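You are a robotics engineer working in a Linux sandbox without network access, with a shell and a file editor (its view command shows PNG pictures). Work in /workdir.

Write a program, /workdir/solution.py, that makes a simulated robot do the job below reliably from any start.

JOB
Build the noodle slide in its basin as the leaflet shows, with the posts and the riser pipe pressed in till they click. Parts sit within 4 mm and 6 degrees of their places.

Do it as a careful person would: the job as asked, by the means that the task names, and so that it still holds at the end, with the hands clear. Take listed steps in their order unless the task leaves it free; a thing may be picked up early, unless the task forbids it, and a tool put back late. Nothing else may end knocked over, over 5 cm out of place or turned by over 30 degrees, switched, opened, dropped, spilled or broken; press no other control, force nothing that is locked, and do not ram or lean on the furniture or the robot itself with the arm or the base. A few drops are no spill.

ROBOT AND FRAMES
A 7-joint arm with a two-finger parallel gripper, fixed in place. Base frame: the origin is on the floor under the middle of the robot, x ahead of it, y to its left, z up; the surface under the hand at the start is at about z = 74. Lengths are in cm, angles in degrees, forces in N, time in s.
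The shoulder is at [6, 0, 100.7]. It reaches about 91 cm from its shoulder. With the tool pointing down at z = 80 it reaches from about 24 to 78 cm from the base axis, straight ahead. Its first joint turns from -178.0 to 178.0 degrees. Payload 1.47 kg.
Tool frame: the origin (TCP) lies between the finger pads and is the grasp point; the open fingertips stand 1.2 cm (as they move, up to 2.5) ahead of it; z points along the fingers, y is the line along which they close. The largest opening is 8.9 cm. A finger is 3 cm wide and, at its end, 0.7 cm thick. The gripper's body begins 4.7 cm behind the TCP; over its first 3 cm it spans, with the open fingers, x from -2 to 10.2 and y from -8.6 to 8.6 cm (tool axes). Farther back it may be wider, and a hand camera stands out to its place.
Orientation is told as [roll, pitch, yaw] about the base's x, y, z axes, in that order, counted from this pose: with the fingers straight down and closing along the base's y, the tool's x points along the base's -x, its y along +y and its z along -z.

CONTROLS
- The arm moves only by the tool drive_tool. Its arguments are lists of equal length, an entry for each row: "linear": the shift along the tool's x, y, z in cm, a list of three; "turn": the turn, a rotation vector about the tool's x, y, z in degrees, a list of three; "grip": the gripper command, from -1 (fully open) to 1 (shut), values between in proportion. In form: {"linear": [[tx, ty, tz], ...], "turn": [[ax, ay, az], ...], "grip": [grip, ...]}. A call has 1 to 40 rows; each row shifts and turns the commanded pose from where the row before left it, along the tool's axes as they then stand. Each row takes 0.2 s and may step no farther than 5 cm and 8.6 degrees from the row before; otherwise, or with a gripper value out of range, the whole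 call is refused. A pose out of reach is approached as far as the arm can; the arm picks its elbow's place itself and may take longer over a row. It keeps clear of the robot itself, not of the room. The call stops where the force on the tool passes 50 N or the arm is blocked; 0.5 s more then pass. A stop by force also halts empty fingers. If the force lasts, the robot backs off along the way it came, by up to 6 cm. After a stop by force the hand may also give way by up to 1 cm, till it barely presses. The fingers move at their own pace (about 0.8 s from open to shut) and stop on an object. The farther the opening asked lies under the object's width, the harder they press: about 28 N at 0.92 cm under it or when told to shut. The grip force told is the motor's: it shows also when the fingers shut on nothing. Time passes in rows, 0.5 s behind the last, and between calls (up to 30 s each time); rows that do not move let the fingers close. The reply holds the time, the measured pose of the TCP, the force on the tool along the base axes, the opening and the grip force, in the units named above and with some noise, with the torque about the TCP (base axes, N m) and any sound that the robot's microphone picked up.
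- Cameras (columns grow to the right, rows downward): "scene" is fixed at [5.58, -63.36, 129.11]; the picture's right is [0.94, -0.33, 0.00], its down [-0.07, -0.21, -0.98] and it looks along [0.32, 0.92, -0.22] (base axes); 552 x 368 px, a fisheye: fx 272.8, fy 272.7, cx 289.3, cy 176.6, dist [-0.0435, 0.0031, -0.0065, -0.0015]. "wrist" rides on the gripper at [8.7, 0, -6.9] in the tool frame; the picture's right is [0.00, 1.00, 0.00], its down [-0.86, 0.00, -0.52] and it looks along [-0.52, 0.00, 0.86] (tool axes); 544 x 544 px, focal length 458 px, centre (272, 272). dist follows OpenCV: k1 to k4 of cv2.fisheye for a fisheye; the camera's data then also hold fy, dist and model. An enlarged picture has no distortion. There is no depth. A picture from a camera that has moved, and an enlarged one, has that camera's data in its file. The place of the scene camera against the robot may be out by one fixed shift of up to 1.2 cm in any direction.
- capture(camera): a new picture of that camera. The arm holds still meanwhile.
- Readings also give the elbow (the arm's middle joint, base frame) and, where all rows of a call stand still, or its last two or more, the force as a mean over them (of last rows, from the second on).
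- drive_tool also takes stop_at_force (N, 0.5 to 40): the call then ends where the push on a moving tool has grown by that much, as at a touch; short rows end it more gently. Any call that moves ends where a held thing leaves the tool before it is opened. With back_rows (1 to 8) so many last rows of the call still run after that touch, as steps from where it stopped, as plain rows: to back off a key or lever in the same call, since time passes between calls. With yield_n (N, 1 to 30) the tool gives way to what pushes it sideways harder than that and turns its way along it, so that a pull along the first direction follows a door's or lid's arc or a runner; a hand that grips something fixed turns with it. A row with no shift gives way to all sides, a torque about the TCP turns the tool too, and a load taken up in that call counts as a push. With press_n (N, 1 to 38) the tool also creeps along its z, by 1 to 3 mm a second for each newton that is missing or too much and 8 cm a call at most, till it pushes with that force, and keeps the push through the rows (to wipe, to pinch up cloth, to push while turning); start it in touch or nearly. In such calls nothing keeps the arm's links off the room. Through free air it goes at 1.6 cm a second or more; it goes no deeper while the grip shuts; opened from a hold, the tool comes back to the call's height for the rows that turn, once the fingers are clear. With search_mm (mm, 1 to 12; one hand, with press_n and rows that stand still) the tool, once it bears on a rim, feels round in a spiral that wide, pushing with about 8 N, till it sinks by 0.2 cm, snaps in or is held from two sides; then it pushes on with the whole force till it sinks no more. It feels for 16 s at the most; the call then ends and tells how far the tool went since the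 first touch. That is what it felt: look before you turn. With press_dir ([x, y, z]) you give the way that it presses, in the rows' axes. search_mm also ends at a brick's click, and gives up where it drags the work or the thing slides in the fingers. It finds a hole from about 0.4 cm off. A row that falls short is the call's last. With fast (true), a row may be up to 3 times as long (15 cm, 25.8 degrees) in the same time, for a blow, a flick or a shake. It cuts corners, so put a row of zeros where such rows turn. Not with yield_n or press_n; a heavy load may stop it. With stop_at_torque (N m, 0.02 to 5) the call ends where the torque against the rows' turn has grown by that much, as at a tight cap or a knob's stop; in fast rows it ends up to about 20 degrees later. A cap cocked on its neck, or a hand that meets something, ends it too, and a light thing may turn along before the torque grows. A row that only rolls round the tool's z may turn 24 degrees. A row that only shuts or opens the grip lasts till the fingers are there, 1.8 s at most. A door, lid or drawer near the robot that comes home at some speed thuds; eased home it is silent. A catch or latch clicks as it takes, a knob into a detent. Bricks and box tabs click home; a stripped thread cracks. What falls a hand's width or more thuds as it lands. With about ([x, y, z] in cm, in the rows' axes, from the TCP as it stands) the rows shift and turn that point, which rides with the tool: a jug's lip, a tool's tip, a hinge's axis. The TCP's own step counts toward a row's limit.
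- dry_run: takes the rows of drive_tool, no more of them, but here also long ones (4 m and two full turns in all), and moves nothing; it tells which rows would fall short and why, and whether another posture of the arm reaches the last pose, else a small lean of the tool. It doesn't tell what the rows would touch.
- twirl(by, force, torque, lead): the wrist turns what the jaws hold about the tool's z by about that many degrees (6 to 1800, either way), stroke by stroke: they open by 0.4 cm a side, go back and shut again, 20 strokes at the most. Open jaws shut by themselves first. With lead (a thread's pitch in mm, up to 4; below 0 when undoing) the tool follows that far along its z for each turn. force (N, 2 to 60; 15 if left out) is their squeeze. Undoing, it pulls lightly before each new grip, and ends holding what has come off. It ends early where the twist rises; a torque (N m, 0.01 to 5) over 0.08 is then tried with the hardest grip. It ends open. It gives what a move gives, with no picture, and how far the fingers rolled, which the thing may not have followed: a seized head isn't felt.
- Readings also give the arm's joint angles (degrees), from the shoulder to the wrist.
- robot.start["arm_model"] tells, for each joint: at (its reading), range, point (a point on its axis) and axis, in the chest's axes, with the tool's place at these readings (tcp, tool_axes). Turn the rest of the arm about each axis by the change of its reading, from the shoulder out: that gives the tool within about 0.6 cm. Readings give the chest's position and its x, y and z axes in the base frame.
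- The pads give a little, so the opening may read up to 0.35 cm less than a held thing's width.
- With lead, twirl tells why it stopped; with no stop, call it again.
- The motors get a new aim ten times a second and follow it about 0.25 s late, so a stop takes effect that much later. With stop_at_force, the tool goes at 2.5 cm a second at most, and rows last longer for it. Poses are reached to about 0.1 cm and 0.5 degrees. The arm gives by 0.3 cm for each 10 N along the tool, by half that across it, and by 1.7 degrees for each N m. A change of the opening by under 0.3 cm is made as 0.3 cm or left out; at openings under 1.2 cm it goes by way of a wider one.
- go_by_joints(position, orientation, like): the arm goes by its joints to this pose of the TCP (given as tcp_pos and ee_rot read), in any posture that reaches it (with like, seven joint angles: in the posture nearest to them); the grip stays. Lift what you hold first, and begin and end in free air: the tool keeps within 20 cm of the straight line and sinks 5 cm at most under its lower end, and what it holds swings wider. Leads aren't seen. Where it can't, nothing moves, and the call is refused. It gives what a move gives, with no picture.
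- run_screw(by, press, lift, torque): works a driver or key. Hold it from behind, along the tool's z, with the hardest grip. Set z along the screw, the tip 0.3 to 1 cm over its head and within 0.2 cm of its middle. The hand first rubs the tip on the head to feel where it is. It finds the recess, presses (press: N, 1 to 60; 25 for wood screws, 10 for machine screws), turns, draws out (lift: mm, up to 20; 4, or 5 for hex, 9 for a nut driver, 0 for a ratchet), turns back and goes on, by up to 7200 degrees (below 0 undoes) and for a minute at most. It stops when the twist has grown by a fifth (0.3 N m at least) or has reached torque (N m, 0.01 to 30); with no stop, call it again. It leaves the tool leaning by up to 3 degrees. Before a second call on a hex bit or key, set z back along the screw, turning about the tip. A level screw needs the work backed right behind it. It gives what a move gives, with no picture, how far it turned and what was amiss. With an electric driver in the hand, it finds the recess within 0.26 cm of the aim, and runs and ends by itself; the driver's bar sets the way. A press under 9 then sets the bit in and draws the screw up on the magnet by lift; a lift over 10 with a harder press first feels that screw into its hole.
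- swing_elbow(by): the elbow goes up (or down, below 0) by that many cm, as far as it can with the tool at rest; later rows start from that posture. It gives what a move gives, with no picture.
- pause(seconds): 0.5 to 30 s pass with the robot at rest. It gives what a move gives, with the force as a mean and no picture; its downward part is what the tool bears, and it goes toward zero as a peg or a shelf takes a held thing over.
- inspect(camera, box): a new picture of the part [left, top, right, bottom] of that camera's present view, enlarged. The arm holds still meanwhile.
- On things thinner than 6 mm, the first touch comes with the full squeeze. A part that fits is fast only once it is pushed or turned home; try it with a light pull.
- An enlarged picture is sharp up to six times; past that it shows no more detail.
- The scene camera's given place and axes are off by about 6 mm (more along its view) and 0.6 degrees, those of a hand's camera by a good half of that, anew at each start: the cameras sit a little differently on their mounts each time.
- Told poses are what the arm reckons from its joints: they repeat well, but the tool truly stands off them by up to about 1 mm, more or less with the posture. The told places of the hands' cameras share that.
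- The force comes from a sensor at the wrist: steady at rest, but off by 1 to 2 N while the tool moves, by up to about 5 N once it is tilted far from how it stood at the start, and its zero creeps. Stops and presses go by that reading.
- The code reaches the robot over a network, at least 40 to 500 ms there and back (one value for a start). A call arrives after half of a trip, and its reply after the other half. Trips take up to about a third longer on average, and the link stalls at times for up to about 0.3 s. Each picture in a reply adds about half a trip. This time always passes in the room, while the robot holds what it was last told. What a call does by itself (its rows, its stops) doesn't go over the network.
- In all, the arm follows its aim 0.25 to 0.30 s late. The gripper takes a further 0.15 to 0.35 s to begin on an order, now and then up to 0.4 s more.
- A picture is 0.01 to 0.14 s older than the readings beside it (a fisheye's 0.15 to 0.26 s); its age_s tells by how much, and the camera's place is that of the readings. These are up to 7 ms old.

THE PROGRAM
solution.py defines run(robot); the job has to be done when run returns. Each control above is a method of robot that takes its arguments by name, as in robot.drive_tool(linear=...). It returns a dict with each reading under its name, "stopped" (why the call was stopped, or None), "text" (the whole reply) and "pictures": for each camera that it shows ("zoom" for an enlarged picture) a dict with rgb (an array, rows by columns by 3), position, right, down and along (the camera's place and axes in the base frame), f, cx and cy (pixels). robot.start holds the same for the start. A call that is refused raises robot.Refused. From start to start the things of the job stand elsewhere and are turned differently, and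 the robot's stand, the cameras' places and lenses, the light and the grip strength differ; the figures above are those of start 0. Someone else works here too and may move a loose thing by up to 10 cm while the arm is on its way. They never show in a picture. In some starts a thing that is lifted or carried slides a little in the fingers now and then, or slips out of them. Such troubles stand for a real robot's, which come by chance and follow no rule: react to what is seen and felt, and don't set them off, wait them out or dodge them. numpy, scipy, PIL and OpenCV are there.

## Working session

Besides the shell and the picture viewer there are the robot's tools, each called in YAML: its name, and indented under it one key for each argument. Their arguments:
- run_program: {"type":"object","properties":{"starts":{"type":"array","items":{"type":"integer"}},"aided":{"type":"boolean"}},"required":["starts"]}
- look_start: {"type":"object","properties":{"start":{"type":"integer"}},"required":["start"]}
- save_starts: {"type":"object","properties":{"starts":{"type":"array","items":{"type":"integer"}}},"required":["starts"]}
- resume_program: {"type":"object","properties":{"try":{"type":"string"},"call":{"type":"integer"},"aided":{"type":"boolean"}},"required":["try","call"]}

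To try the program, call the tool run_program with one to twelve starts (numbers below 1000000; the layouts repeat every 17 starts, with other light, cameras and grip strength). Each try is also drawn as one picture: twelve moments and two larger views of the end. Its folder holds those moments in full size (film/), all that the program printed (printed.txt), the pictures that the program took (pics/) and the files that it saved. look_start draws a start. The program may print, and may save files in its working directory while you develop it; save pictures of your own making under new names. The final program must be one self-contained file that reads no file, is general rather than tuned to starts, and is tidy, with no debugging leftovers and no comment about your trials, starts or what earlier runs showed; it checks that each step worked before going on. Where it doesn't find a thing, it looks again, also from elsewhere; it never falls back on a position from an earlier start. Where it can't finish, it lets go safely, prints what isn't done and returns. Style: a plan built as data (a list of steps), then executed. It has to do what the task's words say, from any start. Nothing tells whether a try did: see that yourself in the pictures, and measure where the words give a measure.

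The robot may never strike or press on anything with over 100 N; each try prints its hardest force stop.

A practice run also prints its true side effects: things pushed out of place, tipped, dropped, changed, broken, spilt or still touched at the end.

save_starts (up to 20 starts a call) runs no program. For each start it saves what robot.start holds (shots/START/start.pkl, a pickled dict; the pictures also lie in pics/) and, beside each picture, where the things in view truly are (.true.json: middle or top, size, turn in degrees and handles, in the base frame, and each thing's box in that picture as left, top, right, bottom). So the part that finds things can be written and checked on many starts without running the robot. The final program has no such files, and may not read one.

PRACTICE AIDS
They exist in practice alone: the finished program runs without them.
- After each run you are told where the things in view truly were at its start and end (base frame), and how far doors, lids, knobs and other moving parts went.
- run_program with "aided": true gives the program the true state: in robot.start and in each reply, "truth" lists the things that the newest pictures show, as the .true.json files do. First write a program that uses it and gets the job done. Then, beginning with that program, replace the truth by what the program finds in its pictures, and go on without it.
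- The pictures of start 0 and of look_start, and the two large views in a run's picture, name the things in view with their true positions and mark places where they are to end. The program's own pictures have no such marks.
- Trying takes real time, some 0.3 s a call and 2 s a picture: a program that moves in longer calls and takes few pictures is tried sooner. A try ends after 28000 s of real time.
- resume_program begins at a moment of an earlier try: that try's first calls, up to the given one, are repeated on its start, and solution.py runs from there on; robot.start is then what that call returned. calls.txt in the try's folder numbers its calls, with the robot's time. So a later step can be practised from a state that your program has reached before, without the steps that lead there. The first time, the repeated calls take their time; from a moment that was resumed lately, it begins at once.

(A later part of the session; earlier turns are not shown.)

```bash
cd /workdir && cat src/h_builder.py src/i_plan.py src/j_run.py
```

```text
# ---------------------------------------------------------------- doing the steps

SURVEY = [(38, -28, 18), (64, -28, 30), (66, 0, 36), (66, 28, 36),
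          (62, 54, 32), (38, 54, 20), (38, 26, 15), (38, 0, 15)]
ATTEMPTS = 14
TOUCH, LIGHT_PUSH, FIRM_PUSHES = 4, 10, (22, 30, 37)


class Builder:
    """Finds, takes, fits and checks the parts."""

    def __init__(self, robot):
        self.hand, self.arm, self.world = Hand(robot), Arm(robot.start), World()
        first = View(robot.start["pictures"]["wrist"], self.hand.pose, self.hand.opening, self.world.optics)
        self.planner = Planner(self.arm, self.world, inv(self.hand.pose) @ first.told)
        self.held, self.done, self.stance = None, {}, Stance(opening=WIDE_OPEN)
        self.survey_turns = cycle((0, 70, -70))

    @property
    def basin(self):
        return self.world.one("basin")

    def loose(self):
        return [thing for thing in self.world.things if thing.kind not in FIXTURES and thing not in self.done.values()]

    def exposed(self):
        """The done steps whose parts merely sit in their seats, with nothing fitted into them since."""
        return [step for step in self.done if not step.clicks and not any(
            later.number > step.number and (later.place == step.place)[:2, 3].all() for later in self.done)]

    # ------------------------------------------------------------ getting about

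    def unfold(self):
        """Leaves the start's posture for the one that the planner works with."""
        here = self.hand.pose
        self.hand.follow([shift(z=max(0, TABLE + 34 - here[2, 3])) @ here])
        ahead = heading(here[:3, 3] - self.arm.shoulder)
        for reach, height in ((42, 36), (46, 40), (38, 42)):
            goal = pose(self.arm.shoulder * [1, 1, 0]) @ about(Z, ahead) @ shift(reach, 0, TABLE + height) @ DOWN
            if self.hand.repose(goal, self.arm.inverse(goal)[0]):
                return
        raise Trouble("the arm does not unfold")

    def swing(self, joints, halvings=3):
        """Goes to a posture, by halves where the robot finds no way for the whole; tells whether it got there."""
        hand, goal = self.hand, self.arm.forward(joints)[0][0]
        if hand.repose(goal, joints):
            return True
        if not halvings:
            return hand.follow([goal], 2) and apart(hand.pose, goal)[0] < 1
        return self.swing((hand.joints + joints) / 2, halvings - 1) and self.swing(joints, halvings - 1)

    def travel(self, goal, all_the_way=False):
        """Brings the hand to a place straight over the goal, or on to the goal itself."""
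        hand, planner = self.hand, self.planner
        points, terrain = hand_points(round(hand.opening, 1)), planner.terrain(self.held)
        if self.held:
            points = np.r_[points, apply(self.held.local, self.held.shape.cloud)]
        clear = planner.overhead(hand.pose, points, terrain)[0]
        if clear[2, 3] > hand.pose[2, 3]:
            hand.follow([clear])
        end = planner.overhead(goal, points, terrain)[1]
        route = planner.route(hand.joints, end, points, terrain) if np.isfinite(end).all() else None
        if route is None or not all(map(self.swing, route)):
            planner.failed.append(goal)
            raise Trouble("there is no clear way")
        log("posture", hand.joints, end, when=abs(hand.joints - end)[3:].max() > 8)
        if all_the_way:
            hand.move([goal])

    def back_off(self, rise):
        """Opens the hand as its stance allows, and leaves the way it came."""
        hand = self.hand
        hand.open_to(self.stance.opening)
        out = hand.pose @ shift(z=-self.stance.slide)
        self.stance = Stance(opening=self.stance.opening)
        hand.follow([out, shift(z=rise) @ out], 1.2)

    # ------------------------------------------------------------ looking

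    def look(self):
        return self.hand.picture(self.world.optics)

    def look_at(self, target, distance, near, **options):
        for farther in (0, 6, 14):
            viewpoint = self.planner.viewpoint(target, distance + farther, near, **options)
            if viewpoint is not None:
                self.travel(viewpoint, True)
                return self.look()
        raise Trouble("there is no place to look from")

    def facing(self, target, turn=0):
        return about(Z, heading(target - self.arm.shoulder) + turn) @ DOWN

    def look_around(self, target, distance):
        return [self.look_at(target, distance, self.facing(target, turn)) for turn in (-90, 0, 90)]

    def survey(self):
        views, turn = [], next(self.survey_turns)
        for x, y, lean in SURVEY:
            near = about(Z, heading(np.array([x, y]) - self.arm.shoulder[:2]) / 2 + turn) @ DOWN
            views.append(self.look_at(np.array([x, y, TABLE]), 52, near, leans=(lean,)))
        return views

    def find_everything(self):
        """Surveys the table, learns the camera from the basin, and finds the other things."""
        world, views = self.world, []
        self.unfold()
        while self.basin is None:
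            if len(views) >= 3 * len(SURVEY):
                raise Trouble("the basin is not to be seen")
            views += self.survey()
            world.balance_white(views)
            world.find(views, ["basin"])
        middle = self.basin.middle
        views.append(self.look_at(middle + (28, 0, 8), 52, self.facing(middle), leans=(50, 60)))
        world.find(views, ["leaflet"])
        close = [self.look_at(middle, 38, self.facing(middle, turn), leans=(lean,))
                 for turn, lean in ((-100, 9), (0, -4), (100, 9))]
        world.balance_white(close)
        world.calibrate(views[-2:-1] + close)
        world.measure_table(views)
        world.find(views + close, world.missing())
        log("missing", world.missing(), world.optics.mount, world.table)
        if world.missing():
            self.search()
        world.note_spread()

    def take_stock(self, views):
        """Finds the missing things in these views, and notes which of the known ones have moved."""
        world = self.world
        world.find(views, world.missing(), np.inf)
        missing = world.missing()
        world.review(views, [thing for kind in FIXTURES for thing in world.all(kind)] + self.loose())
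        self.check(views, self.exposed())
        if world.missing() != missing:
            world.find(views, world.missing(), np.inf)
        for view in views: dev_picture(self, view)

    def search(self):
        """Looks for what is missing: round where it was last seen, all over the table, in the rack and the basin."""
        world = self.world
        self.hand.open_to(WIDE_OPEN)
        for count, spot in enumerate(world.lost[:2]):
            if world.missing() or not count:
                self.take_stock(self.look_around(np.r_[spot[:2], TABLE + 2], 48))
        if world.missing():
            self.take_stock(self.survey())
        for holder in world.all("rack") + [self.basin]:
            if world.missing():
                self.take_stock(self.look_around(holder.middle, 36))
        world.lost.clear()
        log("searched", world.missing())

    def sight(self, part):
        """Takes a close look at a part and its neighbours; from two sides, if it doesn't stand upright."""
        stance = min(self.planner.takings(part, self.planner.terrain(part)), key=lambda stance: stance.cost)
        near = self.facing(part.middle) if stance.tool is None else stance.tool
        aside = -70 * np.sign(wrap(heading(near[:3, 0]) - heading(part.middle - self.arm.shoulder)) + 1e-6)
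        views = [self.look_at(part.middle, 22 + 1.1 * part.shape.radius, about(Z, turn) @ near)
                 for turn in ((aside, 0) if part.tilt > 4 else (0,))]
        seen = self.world.update(part, views)
        if not seen and part in self.world.things:
            self.world.forget(part)
        self.world.review(views, [*self.world.all("rack"), *(thing for thing in self.loose() if thing is not part)])
        for view in views: dev_picture(self, view)
        if self.world.lost:
            raise Trouble("things are not where they were")

    def sight_held(self, view):
        """Finds how the part sits in the fingers."""
        part, world = self.held, self.world
        pinch = self.hand.pose @ shift(z=fingertip(self.hand.opening) - 1)
        moved, proof = world.refit(part, [view], (0.25, 0.08, 0.3, 0.7, 3, 1), (0.5,), pinch)
        if proof.score < CONVINCING:
            log("held poor", proof)
            for turn in (0, -20, 20, -40, 40):
                swung = Thing(part.kind, pinch @ about(Y, turn) @ inv(pinch) @ part.pose)
                swung = fit(swung, [view], world.others(part), (1, 0.2, 1, 4, 12, 6), (1.5, 0.5), pinch)
                rival = evidence(swung, [view], world.others(part))
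                if rival.score > proof.score + 0.06 and rival.edges > proof.edges + 0.06:
                    moved, proof = swung, rival
        log("held", untwist(inv(pinch) @ moved.pose @ inv(part.pose) @ pinch), proof, truth=moved)
        if proof.seen > 0.3 and proof.score < 0.3:
            dev_picture(self, view)
            raise Trouble(f"the {part.kind} is not seen in the fingers")
        part.move_to(moved.pose)

    def sight_seat(self, view, step):
        """The pose in which the step's part is to end, from how the basin and the part's support stand now."""
        world, basin = self.world, self.basin
        if evidence(basin, [view], world.others(basin)).seen:
            moved, proof = world.refit(basin, [view], (0.5, 0.5, 0, 0, 0, 2), (1.0, 0.4))
            log("basin", untwist(inv(basin.pose) @ moved.pose)[[0, 1, 5]], proof, truth=moved)
            if proof.seen > 0.15 and proof.score < 0.25:
                world.lost.append(basin.middle)
                raise Trouble("the basin is not where it was")
            basin.move_to(moved.pose)
        place = basin.pose @ step.place
        for support in world.all(step.support):
            moved, proof = world.refit(support, [view], (0.2, 0.2, 0, 0.7, 0.7, 0), (0.4,))
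            top = support.shape.high * Z
            log("support", apply(moved.pose, top) - apply(support.pose, top), proof, truth=moved)
            if proof.score > BELIEVABLE:
                place = pose(apply(moved.pose, top) - apply(support.pose, top)) @ place
        return place

    def check(self, views, steps):
        """Takes those steps as undone whose parts these views show out of place."""
        for step in steps:
            part = self.done[step]
            before = evidence(part, views, self.world.others(part))
            if before.seen < 0.4:
                continue
            moved, proof = self.world.refit(part, views, (0.5, 0.5, 0.15 * len(views), 4, 4, 4))
            log("check", part.kind, untwist(inv(part.pose) @ moved.pose), before, proof, truth=part)
            if proof.score < 0.25:
                self.world.forget(self.done.pop(step))
            elif proof.score > before.score + 0.08 and not same_pose(moved, part, 0.42, 6):
                self.done.pop(step).move_to(moved.pose)

    # ------------------------------------------------------------ handling

    def take(self, part, way):
        """Comes down on the part, makes sure that it is still there, grips it and lifts it."""
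        hand, tool, back = self.hand, way.stance.tool, shift(z=-way.stance.slide)
        hand.open_to(way.stance.opening)
        self.stance = Stance(opening=way.stance.opening)
        self.travel(tool @ back)
        tips = apply(tool @ back, hand_points(way.stance.opening)[:100])[:, 2].min()
        over = shift(z=max(part.cloud[:, 2].max() + 1.5 - tips, 0))
        self.planner.failed.append(tool)
        hand.move([over @ tool @ back], 1, stop_at_force=TOUCH + 1)
        view, was = self.look(), Thing(part.kind, part.pose)
        self.world.update(part, [view])
        dev_picture(self, view)
        if part not in self.world.things or not same_pose(part, was, 0.6, 6):
            self.planner.failed.pop()
            raise Trouble(f"the {part.kind} is not where it was")
        tool = part.pose @ inv(was.pose) @ tool
        hand.move([over @ tool @ back, tool @ back], 0.4, stop_at_force=TOUCH)
        self.stance = way.stance
        if way.stance.slide:
            hand.move([tool], 0.3, stop_at_force=TOUCH)
        hand.settle(tool)
        hand.open_to(0)
        log("gripped", part.kind, way.grip.width, hand.reading["text"])
        if hand.empty or abs(hand.opening - way.grip.width) > 0.5:
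            raise Trouble(f"the fingers missed the {part.kind}")
        self.planner.failed.pop()
        self.stance = Stance(opening=way.stance.opening)
        self.held, part.on, part.local = part, hand, inv(hand.pose) @ tool @ inv(way.grip.tool)
        hand.move([shift(z=3.5) @ hand.pose], 0.8)

    def aligned(self, place, like):
        """The tool's pose that brings the held part to the place; a round part turns as little as it can."""
        part = self.held
        if part.kind in ROUND:
            turn = (like @ part.local)[:3, :3]
            place = pose(place[:3, 3], Rotation.align_vectors([place[:3, 2]], [turn[:, 2]])[0].as_matrix() @ turn)
        return place @ inv(part.local)

    def line_up(self, tool, place, step):
        """Brings the held part to just over its place, by two looks; gives the tool's pose for the part in place."""
        hand, planner, planned = self.hand, self.planner, tool
        over = shift(z=0.8 + (step.depth if step else 0))
        for _ in range(2):
            view = self.look()
            if step:
                place = self.sight_seat(view, step)
            self.sight_held(view)
            dev_picture(self, view)
            tool = self.aligned(place, tool)
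            if apart(tool, planned)[1] > 8 and not planner.allows(tool, hand.opening + 0.8, planner.terrain(self.held)):
                raise Trouble(f"the {self.held.kind} has turned too far in the fingers")
            level = shift(z=max(hand.pose[2, 3] - tool[2, 3], over[2, 3]))
            hand.move([level @ tool, over @ tool], 0.5, stop_at_force=TOUCH + 1)
        hand.settle(over @ tool)
        return tool

    def seat(self, tool, step):
        """Lowers the held part into its seat, feeling for it if need be; tells whether it went all the way in."""
        hand = self.hand
        hand.follow([shift(z=-0.7) @ tool], 0.13, stop_at_force=TOUCH)
        log("lowered", (hand.pose - tool)[:3, 3], hand.reading["text"])
        if hand.pose[2, 3] - tool[2, 3] > (0.6 if step.clicks else 0.3):
            hand.press(FIRM_PUSHES[0] if step.clicks else LIGHT_PUSH, search_mm=4)
            log("searched", (hand.pose - tool)[:3, 3], hand.reading["text"])
        return -0.62 - step.clicks < hand.pose[2, 3] - tool[2, 3] < (0.6 if step.clicks else 0.36)

    def click_in(self, clicks):
        """Presses the held rod till there is one more click than so many; tells whether it came."""
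        hand = self.hand
        for force in FIRM_PUSHES:
            if hand.clicks == clicks:
                hand.press(force)
                log("pressed", force, hand.pose[2, 3], hand.reading["text"])
        return hand.clicks > clicks

    def let_go(self, place, on=None):
        part, self.held = self.held, None
        part.on = on
        part.move_to(place)
        self.back_off(5.5)

    def put(self, way, step):
        """Carries the held part to its seat or, with no step, to its resting place, and leaves it there."""
        hand, part = self.hand, self.held
        stance = self.planner.stances(part.kind, way.place, [way.grip], self.planner.terrain(part))[0]
        if stance.tool is None:
            raise Trouble(f"there is no room to put the {part.kind} down")
        tool, clicks = stance.tool, hand.clicks
        self.travel(tool)
        if step is None:
            tool = self.line_up(tool, way.place, step)
            if hand.follow([shift(z=-1) @ tool], 0.13, stop_at_force=TOUCH - 1):
                self.planner.failed.append(tool)
                raise Trouble(f"nothing is felt under the {part.kind}")
            log("laid", (hand.pose - tool)[:3, 3], hand.reading["text"])
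            self.stance = stance
            return self.let_go(tool @ part.local)
        for _ in range(3):
            tool = self.line_up(tool, way.place, step)
            if self.seat(tool, step) or hand.clicks > clicks:
                break
            hand.move([shift(z=step.depth + 3) @ tool], 0.5)
        else:
            raise Trouble(f"the {part.kind} does not go into its seat")
        fast = not step.clicks or self.click_in(clicks)
        self.stance = stance
        self.let_go(self.basin.pose @ step.place, self.basin)
        if not fast:
            if not part.sure:
                part.move_to(part.end_for_end)
            part.sure = not part.sure
            raise Trouble(f"the {part.kind} does not click")
        self.done[step], view = part, self.look()
        if not step.clicks:
            self.check([view], [step])
        dev_picture(self, view)

    def set_down(self):
        """Lays what the hand holds on free table, just as it hangs, to be found and taken anew."""
        hand, part = self.hand, self.held
        tool = self.planner.parking(part, hand.pose)
        if tool is not None:
            self.travel(shift(z=5) @ tool)
        hand.follow([shift(z=TABLE - hand.pose[2, 3]) @ hand.pose], 0.3, stop_at_force=TOUCH)
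        self.stance = Stance(opening=min(hand.opening + 3, WIDE_OPEN))
        self.let_go(part.pose)
        self.world.forget(part)

    def recover(self):
        """Gets the hand empty and clear after any trouble."""
        hand = self.hand
        try:
            hand.call("pause", seconds=1.5)
            if self.held and not hand.empty:
                hand.follow([shift(z=5) @ hand.pose], 0.8)
                self.set_down()
        except Trouble:
            hand.call("pause", seconds=1.5)
        if self.held and not hand.empty:
            hand.follow([shift(z=TABLE - hand.pose[2, 3]) @ hand.pose], 0.3, stop_at_force=TOUCH)
        if self.held:
            self.world.forget(self.held)
        self.held = None
        self.back_off(np.clip(TABLE + 22 - hand.pose[2, 3], 2, 16))

    # ------------------------------------------------------------ following the plan

    def choose(self, kind):
        """The loose part of this kind that is easiest to take; one that lies in the basin comes first."""
        parts = [thing for thing in self.loose() if thing.kind == kind]
        if not parts:
            raise Trouble(f"no {kind} is to be seen")
        rim, into_basin = self.basin.shape.high[:2], inv(self.basin.pose)
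        parts = [part for part in parts if (abs(apply(into_basin, part.middle)[:2]) < rim).all()] or parts
        return parts[0] if len(parts) == 1 else min(
            parts, key=lambda part: costs_of(self.planner.takings(part, self.planner.terrain(part))).min())

    def make_room(self, part, goal):
        """Moves a loose thing that is in the hand's way to free table."""
        planner = self.planner
        for other in planner.blockers(part, goal, self.loose()):
            self.sight(other)
            way = planner.transfer(other, None)
            if np.isfinite(way.cost):
                self.take(other, way)
                return self.put(way, None)
        self.world.forget(part)
        raise Trouble(f"there is no way to take the {part.kind}")

    def advance(self, step):
        """Brings a part to the step's place, or one move nearer to it."""
        if self.world.lost or all(thing.kind != step.kind for thing in self.loose()):
            return self.search()
        part, goal = self.choose(step.kind), self.basin.pose @ step.place
        self.sight(part)
        if not step.clicks and same_pose(part, Thing(part.kind, goal), 0.3, 4):
            self.done[step], part.on, part.local = part, self.basin, step.place
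            return
        way = self.planner.transfer(part, goal)
        if not np.isfinite(way.cost):
            return self.make_room(part, goal)
        log("STEP", step.kind, way.cost, way.grip.width, round(angle(-way.stance.tool[:3, 2], Z)), "goal" if way.place is goal else f"stage {angle(way.place[:3, 2], Z):.0f}")
        self.take(part, way)
        self.put(way, step if way.place is goal else None)

    def follow(self, plan):
        """Does the steps in their order, and again those that turn out undone, till a last look finds all in place."""
        attempts = Counter()
        while True:
            step = next((step for step in plan if step not in self.done), None)
            attempts[step] += 1
            if attempts[step] > ATTEMPTS:
                raise Trouble("too many attempts")
            try:
                if step:
                    self.advance(step)
                else:
                    views = self.look_around(self.basin.middle + 6 * Z, 46)
                    self.world.update(self.basin, views)
                    self.check(views, self.exposed())
                    for view in views: dev_picture(self, view)
                    if len(self.done) == len(plan):
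                        return
            except Trouble as trouble:
                print(f"Trying again: {trouble}.")
                log("TROUBLE", str(trouble), self.hand.reading["text"])
                self.recover()


# ---------------------------------------------------------------- the plan

@dataclass(eq=False)
class Step:
    """One part to fit: its number in the leaflet, its pose in the basin's axes, and how deep it sinks into its seat.

    support names the part that it stands on, where that has play.
    """
    number: int
    kind: str
    place: np.ndarray
    depth: float
    clicks: bool = False
    support: str = None


def chute_place(posts, yaw):
    middle = np.mean(POST_SOCKETS[posts], 0)
    return shift(*middle, FLOOR + SHAPES[posts + " post"].high[2] - CHUTE_SEAT) @ about(Z, yaw)


CHUTE_SEAT, RISER_SEAT, SPOUT_SEAT = 1.2, 1.65, 1.8
RISER_FOOT = FLOOR + SHAPES["pump"].high[2] - RISER_SEAT
SPOUT_FOOT = RISER_FOOT + SHAPES["riser"].high[2] - SPOUT_SEAT

PLAN = [
    Step(2, "strainer", shift(*STRAINER_RING, FLOOR), 0.6),
    Step(2, "screen", shift(*PUMP_RING, FLOOR), 0.9),
    Step(3, "pump", shift(*PUMP_RING, FLOOR), 3.6),
    *[Step(4, "dish", shift(*at, 3.6), 0.6) for at in DISH_HOLDERS],
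    *[Step(5, "short post", shift(*at, FLOOR), 2.4, clicks=True) for at in POST_SOCKETS["short"]],
    *[Step(6, "medium post", shift(*at, FLOOR), 2.4, clicks=True) for at in POST_SOCKETS["medium"]],
    Step(7, "riser", shift(*PUMP_RING, RISER_FOOT), RISER_SEAT, clicks=True, support="pump"),
    *[Step(7, "tall post", shift(*at, FLOOR), 2.4, clicks=True) for at in POST_SOCKETS["tall"]],
    Step(8, "long chute", chute_place("short", 180), CHUTE_SEAT),
    Step(9, "short chute", chute_place("medium", -90), CHUTE_SEAT),
    Step(10, "long chute", chute_place("tall", 0), CHUTE_SEAT),
    Step(11, "spout", shift(*PUMP_RING, SPOUT_FOOT), SPOUT_SEAT, support="riser"),
]


def run(robot):
    builder = Builder(robot)
    try:
        builder.find_everything()
        builder.follow(PLAN)
    except Trouble as trouble:
        print(f"Stopping: {trouble}.")
        builder.recover()
    undone = [f"step {step.number} ({step.kind})" for step in PLAN if step not in builder.done]
    print("Not done: " + ", ".join(undone) if undone else "The noodle slide is built.")
```

```bash
cd /workdir && cat src/g_hand.py
```

```text
# ---------------------------------------------------------------- moving the hand

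class Trouble(Exception):
    """Something did not go as planned."""


class Hand:
    """The robot's controls in terms of poses."""
    FLIP, WIDEST = np.diag([-1.0, 1, -1]), 8.89

    def __init__(self, robot):
        self.robot, self.reading, self.grip, self.clicks = robot, robot.start, -1.0, 0

    @property
    def pose(self):
        turn = Rotation.from_euler("xyz", self.reading["ee_rot"], degrees=True).as_matrix()
        return pose(self.reading["tcp_pos"], turn @ self.FLIP)

    @property
    def opening(self):
        return self.reading["gripper_width"]

    @property
    def empty(self):
        return self.opening < 0.15

    @property
    def joints(self):
        return np.array(self.reading["joint angles"])

    def call(self, control, **arguments):
        """Runs a control and listens for clicks; tells whether it ran to its end."""
        try:
            self.reading = getattr(self.robot, control)(**arguments)
        except self.robot.Refused:
            return False
        self.clicks += bool(re.search(r"heard:.*(snap|click)", self.reading["text"]))
        if "left the tool" in (self.reading["stopped"] or ""):
            raise Trouble("it slipped out of the fingers")
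        return not self.reading["stopped"]

    def drive(self, rows, **options):
        return all(self.call("drive_tool", linear=some[:, :3].tolist(), turn=some[:, 3:].tolist(),
                             grip=[self.grip] * len(some), **options)
                   for some in np.split(np.array(rows), range(40, len(rows), 40)))

    def follow(self, poses, pace=4.6, **options):
        """Leads the tool through these poses, by at most this many cm a row; tells whether it came to their end."""
        here, rows = self.pose, []
        for there in poses:
            distance, degrees = apart(here, there)
            count = int(max(distance / pace, degrees / 8.3)) + 1
            step = untwist(inv(here) @ there) / count
            for _ in range(count):
                rows.append(step)
                step = np.r_[step[:3] @ twist(step)[:3, :3], step[3:]]
            here = there
        return self.drive(rows, **options)

    def move(self, poses, pace=4.6, **options):
        """Follows poses that should be free of any touch."""
        if not self.follow(poses, pace, **options) or apart(self.pose, poses[-1])[0] > 1:
            raise Trouble("the hand was held up on its way")

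    def settle(self, goal):
        for _ in range(2):
            distance, degrees = apart(self.pose, goal)
            if distance > 0.04 or degrees > 0.25:
                self.follow([goal], 1)

    def press(self, force, **options):
        """Pushes straight down."""
        self.drive(np.zeros((8, 6)), press_n=force, press_dir=(-self.pose[2, :3]).tolist(), **options)

    def open_to(self, width):
        self.grip = float(np.clip(1 - 2 * width / self.WIDEST, -1, 1))
        if abs(self.opening - width) > 0.15:
            self.drive(np.zeros((1, 6)))

    def repose(self, goal, joints):
        """Goes to a pose by the joints, into the given posture; tells whether the robot found a way there."""
        orientation = Rotation.from_matrix(goal[:3, :3] @ self.FLIP).as_euler("xyz", degrees=True)
        before = self.reading
        arrived = self.call("go_by_joints", position=goal[:3, 3].tolist(), orientation=orientation.tolist(),
                            like=joints.tolist())
        if not arrived and self.reading is not before:
            raise Trouble("the arm was held up on its way")
        return arrived

    def picture(self, optics):
        return View(self.robot.capture(camera="wrist")["pictures"]["wrist"], self.pose, self.opening, optics)
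```

```bash
cd /workdir && cat src/f_planner.py
```

```text
# ---------------------------------------------------------------- room to move

DOWN = np.diag([1.0, -1, -1, 1])
MARGINS = (0, 0.25, 0.5, 1, 2, 3)
CROWDING = np.array([np.inf, 9, 4, 1.6, 0.6, 0.2, 0])
GAPS = {0.4: 2.2, 0.7: 0.8, 1.2: 0, 1.7: 0.1}
WIDE_OPEN = 8.8
CRUISE = TABLE + 9
DETOUR, POOR_GRIP = 6, 8


@lru_cache(None)
def hand_points(opening):
    """Points all over the hand in tool axes, the foremost first."""
    boxes, found = hand_boxes(opening), []
    for box, step in zip(boxes, 3 * [0.5] + len(boxes) * [1.2]):
        lines = [np.linspace(a, b, int(np.ceil((b - a) / step)) + 1) for a, b in zip(box[:3], box[3:])]
        grid = np.stack(np.meshgrid(*lines), -1).reshape(-1, 1, 3)
        buried = ((grid > boxes[:, :3] + 0.01) & (grid < boxes[:, 3:] - 0.01)).all(2).any(1)
        found.append(grid[~buried & (grid[:, 0, 1] >= 0), 0])
    points = np.concatenate(found + [half * [1, -1, 1] for half in found])
    return points[np.argsort(-points[:, 2])]


def in_the_way(points, opening, margin):
    """Whether the hand, coming along its z, meets any of these points in tool axes."""
    boxes, (x, y, z) = hand_boxes(opening), points.T[..., None]
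    return ((x > boxes[:, 0] - margin) & (x < boxes[:, 3] + margin) & (abs(y) > boxes[:, 1] - margin)
            & (abs(y) < boxes[:, 4] + margin) & (z < boxes[:, 5] + margin)).any()


class Terrain:
    """The heights of all that stands on the table, widened by each of the margins.

    Whatever is above it can go straight up without touching anything.
    """
    CELL, CORNER, SIZE = 0.25, np.array([-20, -90]), np.array([520, 760])

    def __init__(self, things, arm, margins=MARGINS):
        self.arm, heights = arm, np.zeros(self.SIZE, np.float32)
        for thing in things:
            points = apply(thing.pose, np.r_[thing.shape.points, thing.shape.corners])
            np.maximum.at(heights.reshape(-1), self.cells(points), (points[:, 2] - TABLE).astype(np.float32))
        heights = cv2.morphologyEx(heights, cv2.MORPH_CLOSE, np.ones((3, 3)))
        foot = np.unravel_index(self.cells(arm.shoulder), self.SIZE)
        cv2.circle(heights, (int(foot[1]), int(foot[0])), int(7 / self.CELL), arm.shoulder[2] - TABLE, -1)
        self.layers = []
        for margin in margins:
            disc = cv2.getStructuringElement(cv2.MORPH_ELLIPSE, 2 * (2 * int(margin / self.CELL) + 1,))
            raised = heights + (heights > 1.2) * np.float32(0.6 * margin)
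            self.layers.append(cv2.dilate(raised, disc).ravel() + TABLE + 0.12)

    def cells(self, points):
        index = np.clip(((points[..., :2] - self.CORNER) / self.CELL).astype(int), 0, self.SIZE - 1)
        return index[..., 0] * self.SIZE[1] + index[..., 1]

    def above(self, points):
        """For each set of points, how many of the margins it keeps."""
        cells = self.cells(points)
        return sum((points[..., 2] > layer[cells]).all(-1) for layer in self.layers)

    def room(self, poses, points):
        """For each pose, how many of the margins these points keep."""
        room = np.full(len(poses), len(MARGINS))
        for some in np.array_split(points, len(points) // 300 + 1):
            alive = np.flatnonzero(room)
            placed = some @ poses[alive, :3, :3].transpose(0, 2, 1) + poses[alive, None, :3, 3]
            room[alive] = np.minimum(room[alive], self.above(placed))
        return room

    def room_for_arm(self, joints):
        """For each posture, how many of the margins the forearm and the wrist keep."""
        spine = self.arm.spine(joints)
        belly = lathe([(1.2, -5.9), (2.6, -5.5), (4, -4.6), (5.4, -2.6)])[:, :-1:2].reshape(-1, 3)
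        return self.above((spine[:, :, None] + belly).reshape(len(joints), spine.shape[1] * len(belly), 3))


# ---------------------------------------------------------------- ways to hold the things

@dataclass
class Hold:
    """A line on a part that the pads can bear on, and spots on it to put between them.

    The pads close along the frame's y.
    """
    width: float
    line: tuple
    spots: list
    cost: float = 0.0
    frame: np.ndarray = field(default_factory=pose)


def round_hold(width, low, high, *heights, radius=0.0, cost=0.0):
    return Hold(width, ((0, radius, low), (0, radius, high)), [(0, radius, z) for z in heights], cost)


def rod_hold(width, length):
    heights = [0.9, 1.6] + [length / 2 - 1.5] * (length > 8)
    return round_hold(width, 0.2, length - 0.2, *heights, *(length - height for height in heights))


def chute_holds(half, feet, rim):
    """Across the rim, also rolled with one pad on the belly.

    For a chute that has tipped over: by a wall, by a foot, between a foot's sole and the rim, or by the closed end.
    """
    def lengthwise(width, middle, x, roll, cost):
        frame = about(Y, SLOPE * (roll != 0)) @ about(X, roll)
        ends = [apply(frame, np.array(middle)) + (at, 0, rim - 0.07 * at - 0.2) for at in (-half, half, x)]
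        return Hold(width, ends[:2], ends[2:], cost, frame)

    holds = []
    for x, roll in product((0, -2, 2, -4.3, 4.3), (0, -18, 18, -32, 32)):
        far, low = 2.4 * np.cos(np.radians(roll)), 2.4 * abs(np.sin(np.radians(roll)))
        holds.append(lengthwise(2.4 + far, (0, np.sign(roll) * (far - 2.4) / 2, -low), x, roll,
                                0.2 * abs(x) + 0.15 * abs(roll)))
    ends = (1.6 - half, half - 1.6)
    holds += [lengthwise(4.8, (0, 0, 0), x, 0, 6) for x in ends]
    holds += [lengthwise(0.45, (0, -side * 2.19, 0.2), x, 20 * side, 9 + 4 * (x in ends))
              for x in (0, -4.3, 4.3, *ends) for side in (-1, 1)]
    for x, turn in product((-feet, feet), (90, 60, 120)):
        across = 0.6 * spin(Z, turn)[:, 0]
        holds.append(Hold(2.86, ((x, 0, 0.7) - across, (x, 0, 0.7) + across), [(x, 0, 0.7)], 6, about(Z, turn)))
    for x, side in product((-feet, feet), (-1, 1)):
        height = rim - 0.07 * x + 0.1
        edge = [(x + along, 2.2 * side, height / 2) for along in (-1.4, 1.4)]
        holds.append(Hold(height, edge, [(x, 0.8 * side, height / 2)], 9, about(X, 90)))
    bar = [(0.3 - half, y, rim + 0.07 * half - 1.2) for y in (-0.8, 0.8, 0)]
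    return holds + [Hold(2.4, bar[:2], bar[2:], 9, about(Y, SLOPE) @ about(X, 90))]


HOLDS = {
    "strainer": [round_hold(0.6, 2.9, 4.4, 3.85, radius=4.2), round_hold(6.44, 0, 1.05, 0.2, -0.3, cost=5)],
    "screen": [round_hold(5.54, 0, 3.6, 2.4, 2.9), round_hold(0.85, 0, 3.6, 2.6, radius=2.35, cost=2)],
    "pump": [round_hold(2.5, 5.45, 7.3, 6.65), round_hold(4.74, 0.2, 5.2, 4.7, 3.0)],
    "dish": [round_hold(4.5, 1.4, 3.2, 2.3, 1.6), round_hold(1.05, 1.4, 3.2, 2.5, radius=1.72, cost=4)],
    "short post": [rod_hold(2.0, 5.5), Hold(5.5, ((0, -0.8, 2.75), (0, 0.8, 2.75)), [(0, 0, 2.75)], 2, about(X, 90))],
    "medium post": [rod_hold(2.0, 10.5)],
    "tall post": [rod_hold(2.0, 15.0)],
    "riser": [rod_hold(1.6, 16.8)],
    "long chute": chute_holds(11.27, 5.5, 4.69),
    "short chute": chute_holds(8.0, 3.4, 4.55),
    "spout": [round_hold(2.6, 0, 3.4, 2.2), Hold(1.6, ((1.3, 0, 2.7), (4.9, 0, 2.7)), [(3.2, 0, 2.7)], 3),
              *(Hold(6.25, ((1.83, 0, 0.1), (1.83, 0, 3.4)), [(1.83, 0.04 * skew, z) for z in (2.7, 1.6, 0.9)],
                     4 + 0.1 * abs(skew), about(Z, 90 + skew)) for skew in (0, -6, 6)),
              Hold(3.6, ((0, -1.1, 1.8), (0, 1.1, 1.8)), [(0, 0, 1.8)], 4, about(X, 90))],
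}
PAD_SPOTS = [(0, 0.8), (0, 1.5), (0.95, 0.55), (-0.95, 0.55)]
TIP_SPOTS = {"riser": [(1.1, 0.4), (-1.1, 0.4)], "short post": [(0, 0.3), (1.1, 0.2), (-1.1, 0.2)]}


@dataclass
class Grip:
    """The tool's pose in the axes of the part that it holds."""
    tool: np.ndarray
    width: float
    cost: float = 0.0


@lru_cache
def grips(kind):
    found, pad_spots = [], PAD_SPOTS + TIP_SPOTS.get(kind, [])
    for hold in HOLDS[kind]:
        line, tip = np.linspace(*hold.line, 100), fingertip(hold.width)
        for spot, side, lean, (aside, depth) in product(hold.spots, (0, 180), range(-180, 180, 15), pad_spots):
            if kind in ROUND and (side and not hold.spots[0][1] or lean and hold.frame[2, 1]):
                continue
            tool = pose(spot) @ hold.frame @ about(Z, side) @ about(Y, lean) @ DOWN @ shift(-aside, 0, depth - tip)
            x, _, z = apply(inv(tool), line).T
            bearing = ((abs(x) < 1.5) & (z < tip) & (z > tip - 4)).mean() * norm(line[-1] - line[0])
            ends_unseen = kind in CHUTES and x.max() > 7.3
            if bearing > 0.7 and not in_the_way(apply(inv(tool), SHAPES[kind].cloud), hold.width, -0.16):
                shallow = 0.3 * (depth < 1) + 3 * (depth < 0.35)
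                cost = hold.cost + 3 / min(bearing, 3) + abs(aside) + shallow + 3 * ends_unseen
                found.append(Grip(tool, hold.width, cost))
    return found


@dataclass
class Stance:
    """Where the hand takes or leaves a part, what speaks against it, and how far it opens there.

    The hand comes straight down, but for the last bit, the slide, which goes along its own z.
    """
    cost: float = np.inf
    tool: np.ndarray = None
    opening: float = 0.0
    slide: float = 0.0


@dataclass
class Transfer:
    """One move of a part: the grip, the stance to take it in, and the place where it is to go."""
    cost: float
    grip: Grip
    stance: Stance
    place: np.ndarray


def between(corners, steps):
    """Postures on straight lines through the corners, the first left out, no farther apart than these steps."""
    return np.concatenate([np.linspace(a, b, int(np.ceil(max(abs(b - a) / steps))) + 1)[1:]
                           for a, b in zip(corners, corners[1:])])


def costs_of(options):
    return np.array([option.cost for option in options])


class Planner:
    """Chooses grips, viewpoints and paths that are in reach and clear of the known things."""

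    def __init__(self, arm, world, camera):
        self.arm, self.world, self.camera, self.failed = arm, world, camera, []

    def terrain(self, without=None):
        return Terrain(self.world.others(without), self.arm)

    def posture_costs(self, tools, around):
        """What speaks against the arm's posture for each pose of the tool."""
        lean = np.degrees(np.arccos(np.clip(-tools[:, 2, 2], -1, 1)))
        tried = np.flatnonzero((lean < 68) & (abs(tools[:, 2, 1]) < 0.88))
        joints = self.arm.inverse(tools[tried])
        tried, joints = (part[np.isfinite(joints).all(1)] for part in (tried, joints))
        rises = (abs(self.arm.inverse(shift(z=8) @ tools[tried]) - joints) < 45).all(1)
        costs, joints, tried = np.full(len(tools), np.inf), joints[rises], tried[rises]
        costs[tried] = (CROWDING[around.room_for_arm(joints)] + (lean[tried] / 40) ** 2 + 8 * tools[tried, 2, 1] ** 2
                        + (joints[:, 4] / 80) ** 2 + (joints[:, 6] / 170) ** 4)
        return costs + 5 * self.failures(tools)

    def failures(self, tools):
        """For each pose of the tool, how often one like it has led to trouble."""
        gaps = abs(tools[:, None] - np.reshape(self.failed, (-1, 4, 4)))
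        return (gaps < np.array([0.4, 0.4, 0.4, 1.5])).all((2, 3)).sum(1)

    def stances(self, kind, place, choices, around):
        """For each grip, the best way for the hand to stand when a part of this kind is at this place."""
        if kind in ROUND:
            axis = place[:3, 2]
            place = pose(place[:3, 3]) @ about(Z, heading(axis)) @ about(Y, angle(axis, Z))
        spins = np.array([about(Z, turn) for turn in range(0, 360 if kind in ROUND else 1, 15)])
        tools = (place @ spins @ np.array([grip.tool for grip in choices])[:, None]).reshape(-1, 4, 4)
        widths = np.repeat([grip.width for grip in choices], len(spins))
        costs, best = self.posture_costs(tools, around), [Stance() for _ in choices]
        itself, cloud = Terrain([Thing(kind, place)], self.arm, (0,)), apply(place, SHAPES[kind].cloud)
        for width in set(widths):
            alike = np.flatnonzero((widths == width) & np.isfinite(costs))
            alike = alike[around.room(tools[alike], hand_points(width)) > 0]
            for gap, tight in GAPS.items():
                opening = min(width + 2 * gap, WIDE_OPEN)
                points = hand_points(opening)
                slides = np.where(itself.room(tools[alike], points) > 0, 0, 3.5)
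                entries = tools[alike].copy()
                entries[:, :3, 3] -= slides[:, None] * entries[:, :3, 2]
                room, under = around.room(tools[alike], points), slides > 0
                room[under] = np.minimum(room[under], around.room(entries[under], points))
                room[under] *= itself.room(entries[under], points) > 0
                under &= room > 0
                room[under] *= np.isfinite(self.posture_costs(entries[under], around))
                for index, slide, cost in zip(alike, slides, costs[alike] + CROWDING[room] + tight + slides):
                    if cost < best[index // len(spins)].cost and not (
                            slide and in_the_way(apply(inv(tools[index]), cloud), opening, 0.12)):
                        best[index // len(spins)] = Stance(cost, tools[index], opening, slide)
        return best

    def allows(self, tool, opening, around):
        """Whether the hand can stand here."""
        room = around.room(tool[None], hand_points(round(opening, 1)))[0]
        return room and np.isfinite(self.posture_costs(tool[None], around)[0])

    def viewpoint(self, target, distance, near, leans=(0, 15, 30, 45)):
        """A pose of the hand, like the given one if it can be, from which the camera sees the target."""
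        back = pose(-apply(self.camera, Z * distance))
        poses = np.array([pose(target) @ about(Z, yaw + heading(near[:3, 0])) @ about(Y, -lean) @ DOWN @ back
                          for yaw in range(0, 360, 20) for lean in leans])
        joints, terrain = self.arm.inverse(poses), self.terrain()
        reached = np.isfinite(joints).all(1)
        poses, joints = poses[reached], joints[reached]
        room = np.minimum(terrain.room(poses, hand_points(WIDE_OPEN)), terrain.room_for_arm(joints))
        sight = terrain.above(poses[:, None, :3, 3] + apply(self.camera, np.outer(np.arange(0, distance - 6, 0.5), Z))
                              @ poses[:, :3, :3].transpose(0, 2, 1))
        costs = [apart(near, T)[1] + 15 * (len(MARGINS) - clear) if free >= 5 else np.inf
                 for T, free, clear in zip(poses, room, sight)] + 90 * self.failures(poses)
        return poses[np.argmin(costs)] if np.isfinite(costs).any() else None

    def overhead(self, tool, points, terrain):
        """The first pose straight over this one at which these points are well clear, and the joints for it."""
        column = np.array([shift(z=rise) @ tool for rise in np.arange(0, 32, 1.5)])
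        joints = self.arm.inverse(column)
        column = column[np.logical_and.accumulate(np.r_[True, (abs(np.diff(joints, axis=0)) < 15).all(1)])]
        lowest = column[:, 2, 3] + (points @ tool[2, :3]).min()
        best = np.argmax(np.minimum(terrain.room(column, points), 5) + np.minimum(lowest - CRUISE, 0) / 3)
        return column[best], joints[best]

    def route(self, start, end, points, terrain):
        """Postures that lead from one to another by straight moves of the joints, hoisted as far as need be."""
        routes = []
        for hoist in (0, 3, 6, 12, 20, 30, 40):
            corners = [start, *(joints - hoist * np.eye(7)[1] for joints in (start, end)), end]
            joints = between(corners, 2.5)
            poses = self.arm.forward(joints)[0]
            room = np.minimum(terrain.room(poses, points), terrain.room_for_arm(joints))
            lowest = poses[:, 2, 3] + (poses[:, 2, :3] @ points.T).min(1)
            across = room[len(between(corners[:2], 2.5)):]
            merit = across.min(initial=5), room.min(initial=5), lowest.min(initial=CRUISE - 2) // 1
            routes.append((*merit, -hoist, corners))
            if merit == (5, 5, CRUISE - 2):
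                break
        room, *_, corners = max(routes, key=lambda route: route[:4])
        return between(corners, np.array([60, 45, 60, 60, 90, 70, 120])) if room >= 2 else None

    def free_spots(self, part, around, count=2):
        """The most open spots of the table within easy reach."""
        bare = (around.layers[0] < TABLE + 0.2).reshape(Terrain.SIZE).astype(np.uint8)
        spots = np.array([spot for spot in product(*map(np.arange, *self.world.spread, (2, 2)))
                          if self.world.over_table(spot, max(part.shape.radius + 3, 9))
                          and 30 < norm(spot - self.arm.shoulder[:2]) < 62])
        gaps = cv2.distanceTransform(bare, cv2.DIST_L2, 5).ravel()[around.cells(spots)]
        for _ in range(count):
            yield (best := spots[gaps.argmax()])
            gaps *= norm(spots - best, axis=1) > 15

    def resting_places(self, part, around):
        """Poses in which the part could be put down on free table, and would stay."""
        turns = rest_turns(part.kind)
        if part.kind == "short post":
            turns.append(about(Y, 180))
        elif part.kind in RODS:
            turns.pop(0)
        else:
            turns = [turn for turn in turns if turn[2, 2] > min(part.pose[2, 2], 0.9) - 0.1]
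        places = [shift(*spot, TABLE) @ about(Z, yaw) @ part.shape.resting(turn)
                  for spot in self.free_spots(part, around, 4 if part.tilt > 100 else 2) for turn in turns
                  for yaw in range(0, 1 if part.kind in ROUND and abs(turn[2, 2]) > 0.9 else 360, 45)]
        lifted = np.array([shift(z=2) @ place for place in places])
        return [place for place, room in zip(places, around.room(lifted, part.shape.cloud)) if room >= 5]

    def parking(self, part, tool):
        """A pose of the tool that brings the held part, leaning as it does now, onto free table."""
        around = self.terrain(part)
        places = np.array([shift(*spot, TABLE) @ part.shape.resting(about(Z, yaw) @ pose(turn=part.pose[:3, :3]))
                           for spot in self.free_spots(part, around) for yaw in range(0, 360, 30)])
        tools, lifted = places @ inv(part.pose) @ tool, shift(z=2) @ places
        points = np.r_[part.shape.cloud, apply(inv(part.pose) @ tool, hand_points(WIDE_OPEN))]
        costs = self.posture_costs(tools, around) + CROWDING[around.room(lifted, points)]
        return tools[costs.argmin()] if np.isfinite(costs).any() else None

    def takings(self, part, around):
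        """For each grip, the best stance to take the part in; one with ends alike may be taken by either."""
        starts = [part.pose] if part.sure or part.tilt < 30 else [part.pose, part.end_for_end]
        return [min(stances, key=lambda stance: stance.cost)
                for stances in zip(*(self.stances(part.kind, start, grips(part.kind), around) for start in starts))]

    def transfer(self, part, goal, around=None):
        """The first move of the best way to bring the part to the goal, by resting places where one grip won't do.

        With no goal, any resting place will do. A poor grip is for turning a part over rather than for fitting it.
        """
        choices, around = grips(part.kind), around or self.terrain(part)
        taken, own = self.takings(part, around), costs_of(choices)
        places, onward = [goal], np.full((1, len(choices)), np.inf)
        if goal is not None:
            onward[0] = costs_of(self.stances(part.kind, goal, choices, around)) + 2 * DETOUR * (own > POOR_GRIP)
        if (costs_of(taken) + own + onward).min() > 2 * DETOUR and np.isfinite(costs_of(taken)).any():
            places += self.resting_places(part, around)
            there = np.reshape([costs_of(self.stances(part.kind, place, choices, around)) for place in places[1:]],
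                               (-1, len(choices)))
            for _ in range(3):
                from_there = 0 if goal is None else (there + own + onward.min(0)).min(1, keepdims=True)
                onward = np.r_[onward[:1], there + DETOUR + from_there]
        costs = costs_of(taken) + own + onward
        place, grip = np.unravel_index(costs.argmin(), costs.shape)
        return Transfer(costs.min(), choices[grip], taken[grip], places[place])

    def blockers(self, part, goal, loose):
        """Those of the loose things that stand in the way of the move that would be best without them all."""
        bare = Terrain([thing for thing in self.world.others(part) if thing not in loose], self.arm)
        way = self.transfer(part, goal, bare)
        if not np.isfinite(way.cost):
            return []
        ends = [way.stance] + (self.stances(part.kind, goal, [way.grip], bare) if way.place is goal else [])
        return [other for other in loose if other is not part
                and not all(self.allows(end.tool, end.opening, Terrain([other], self.arm)) for end in ends)]
```

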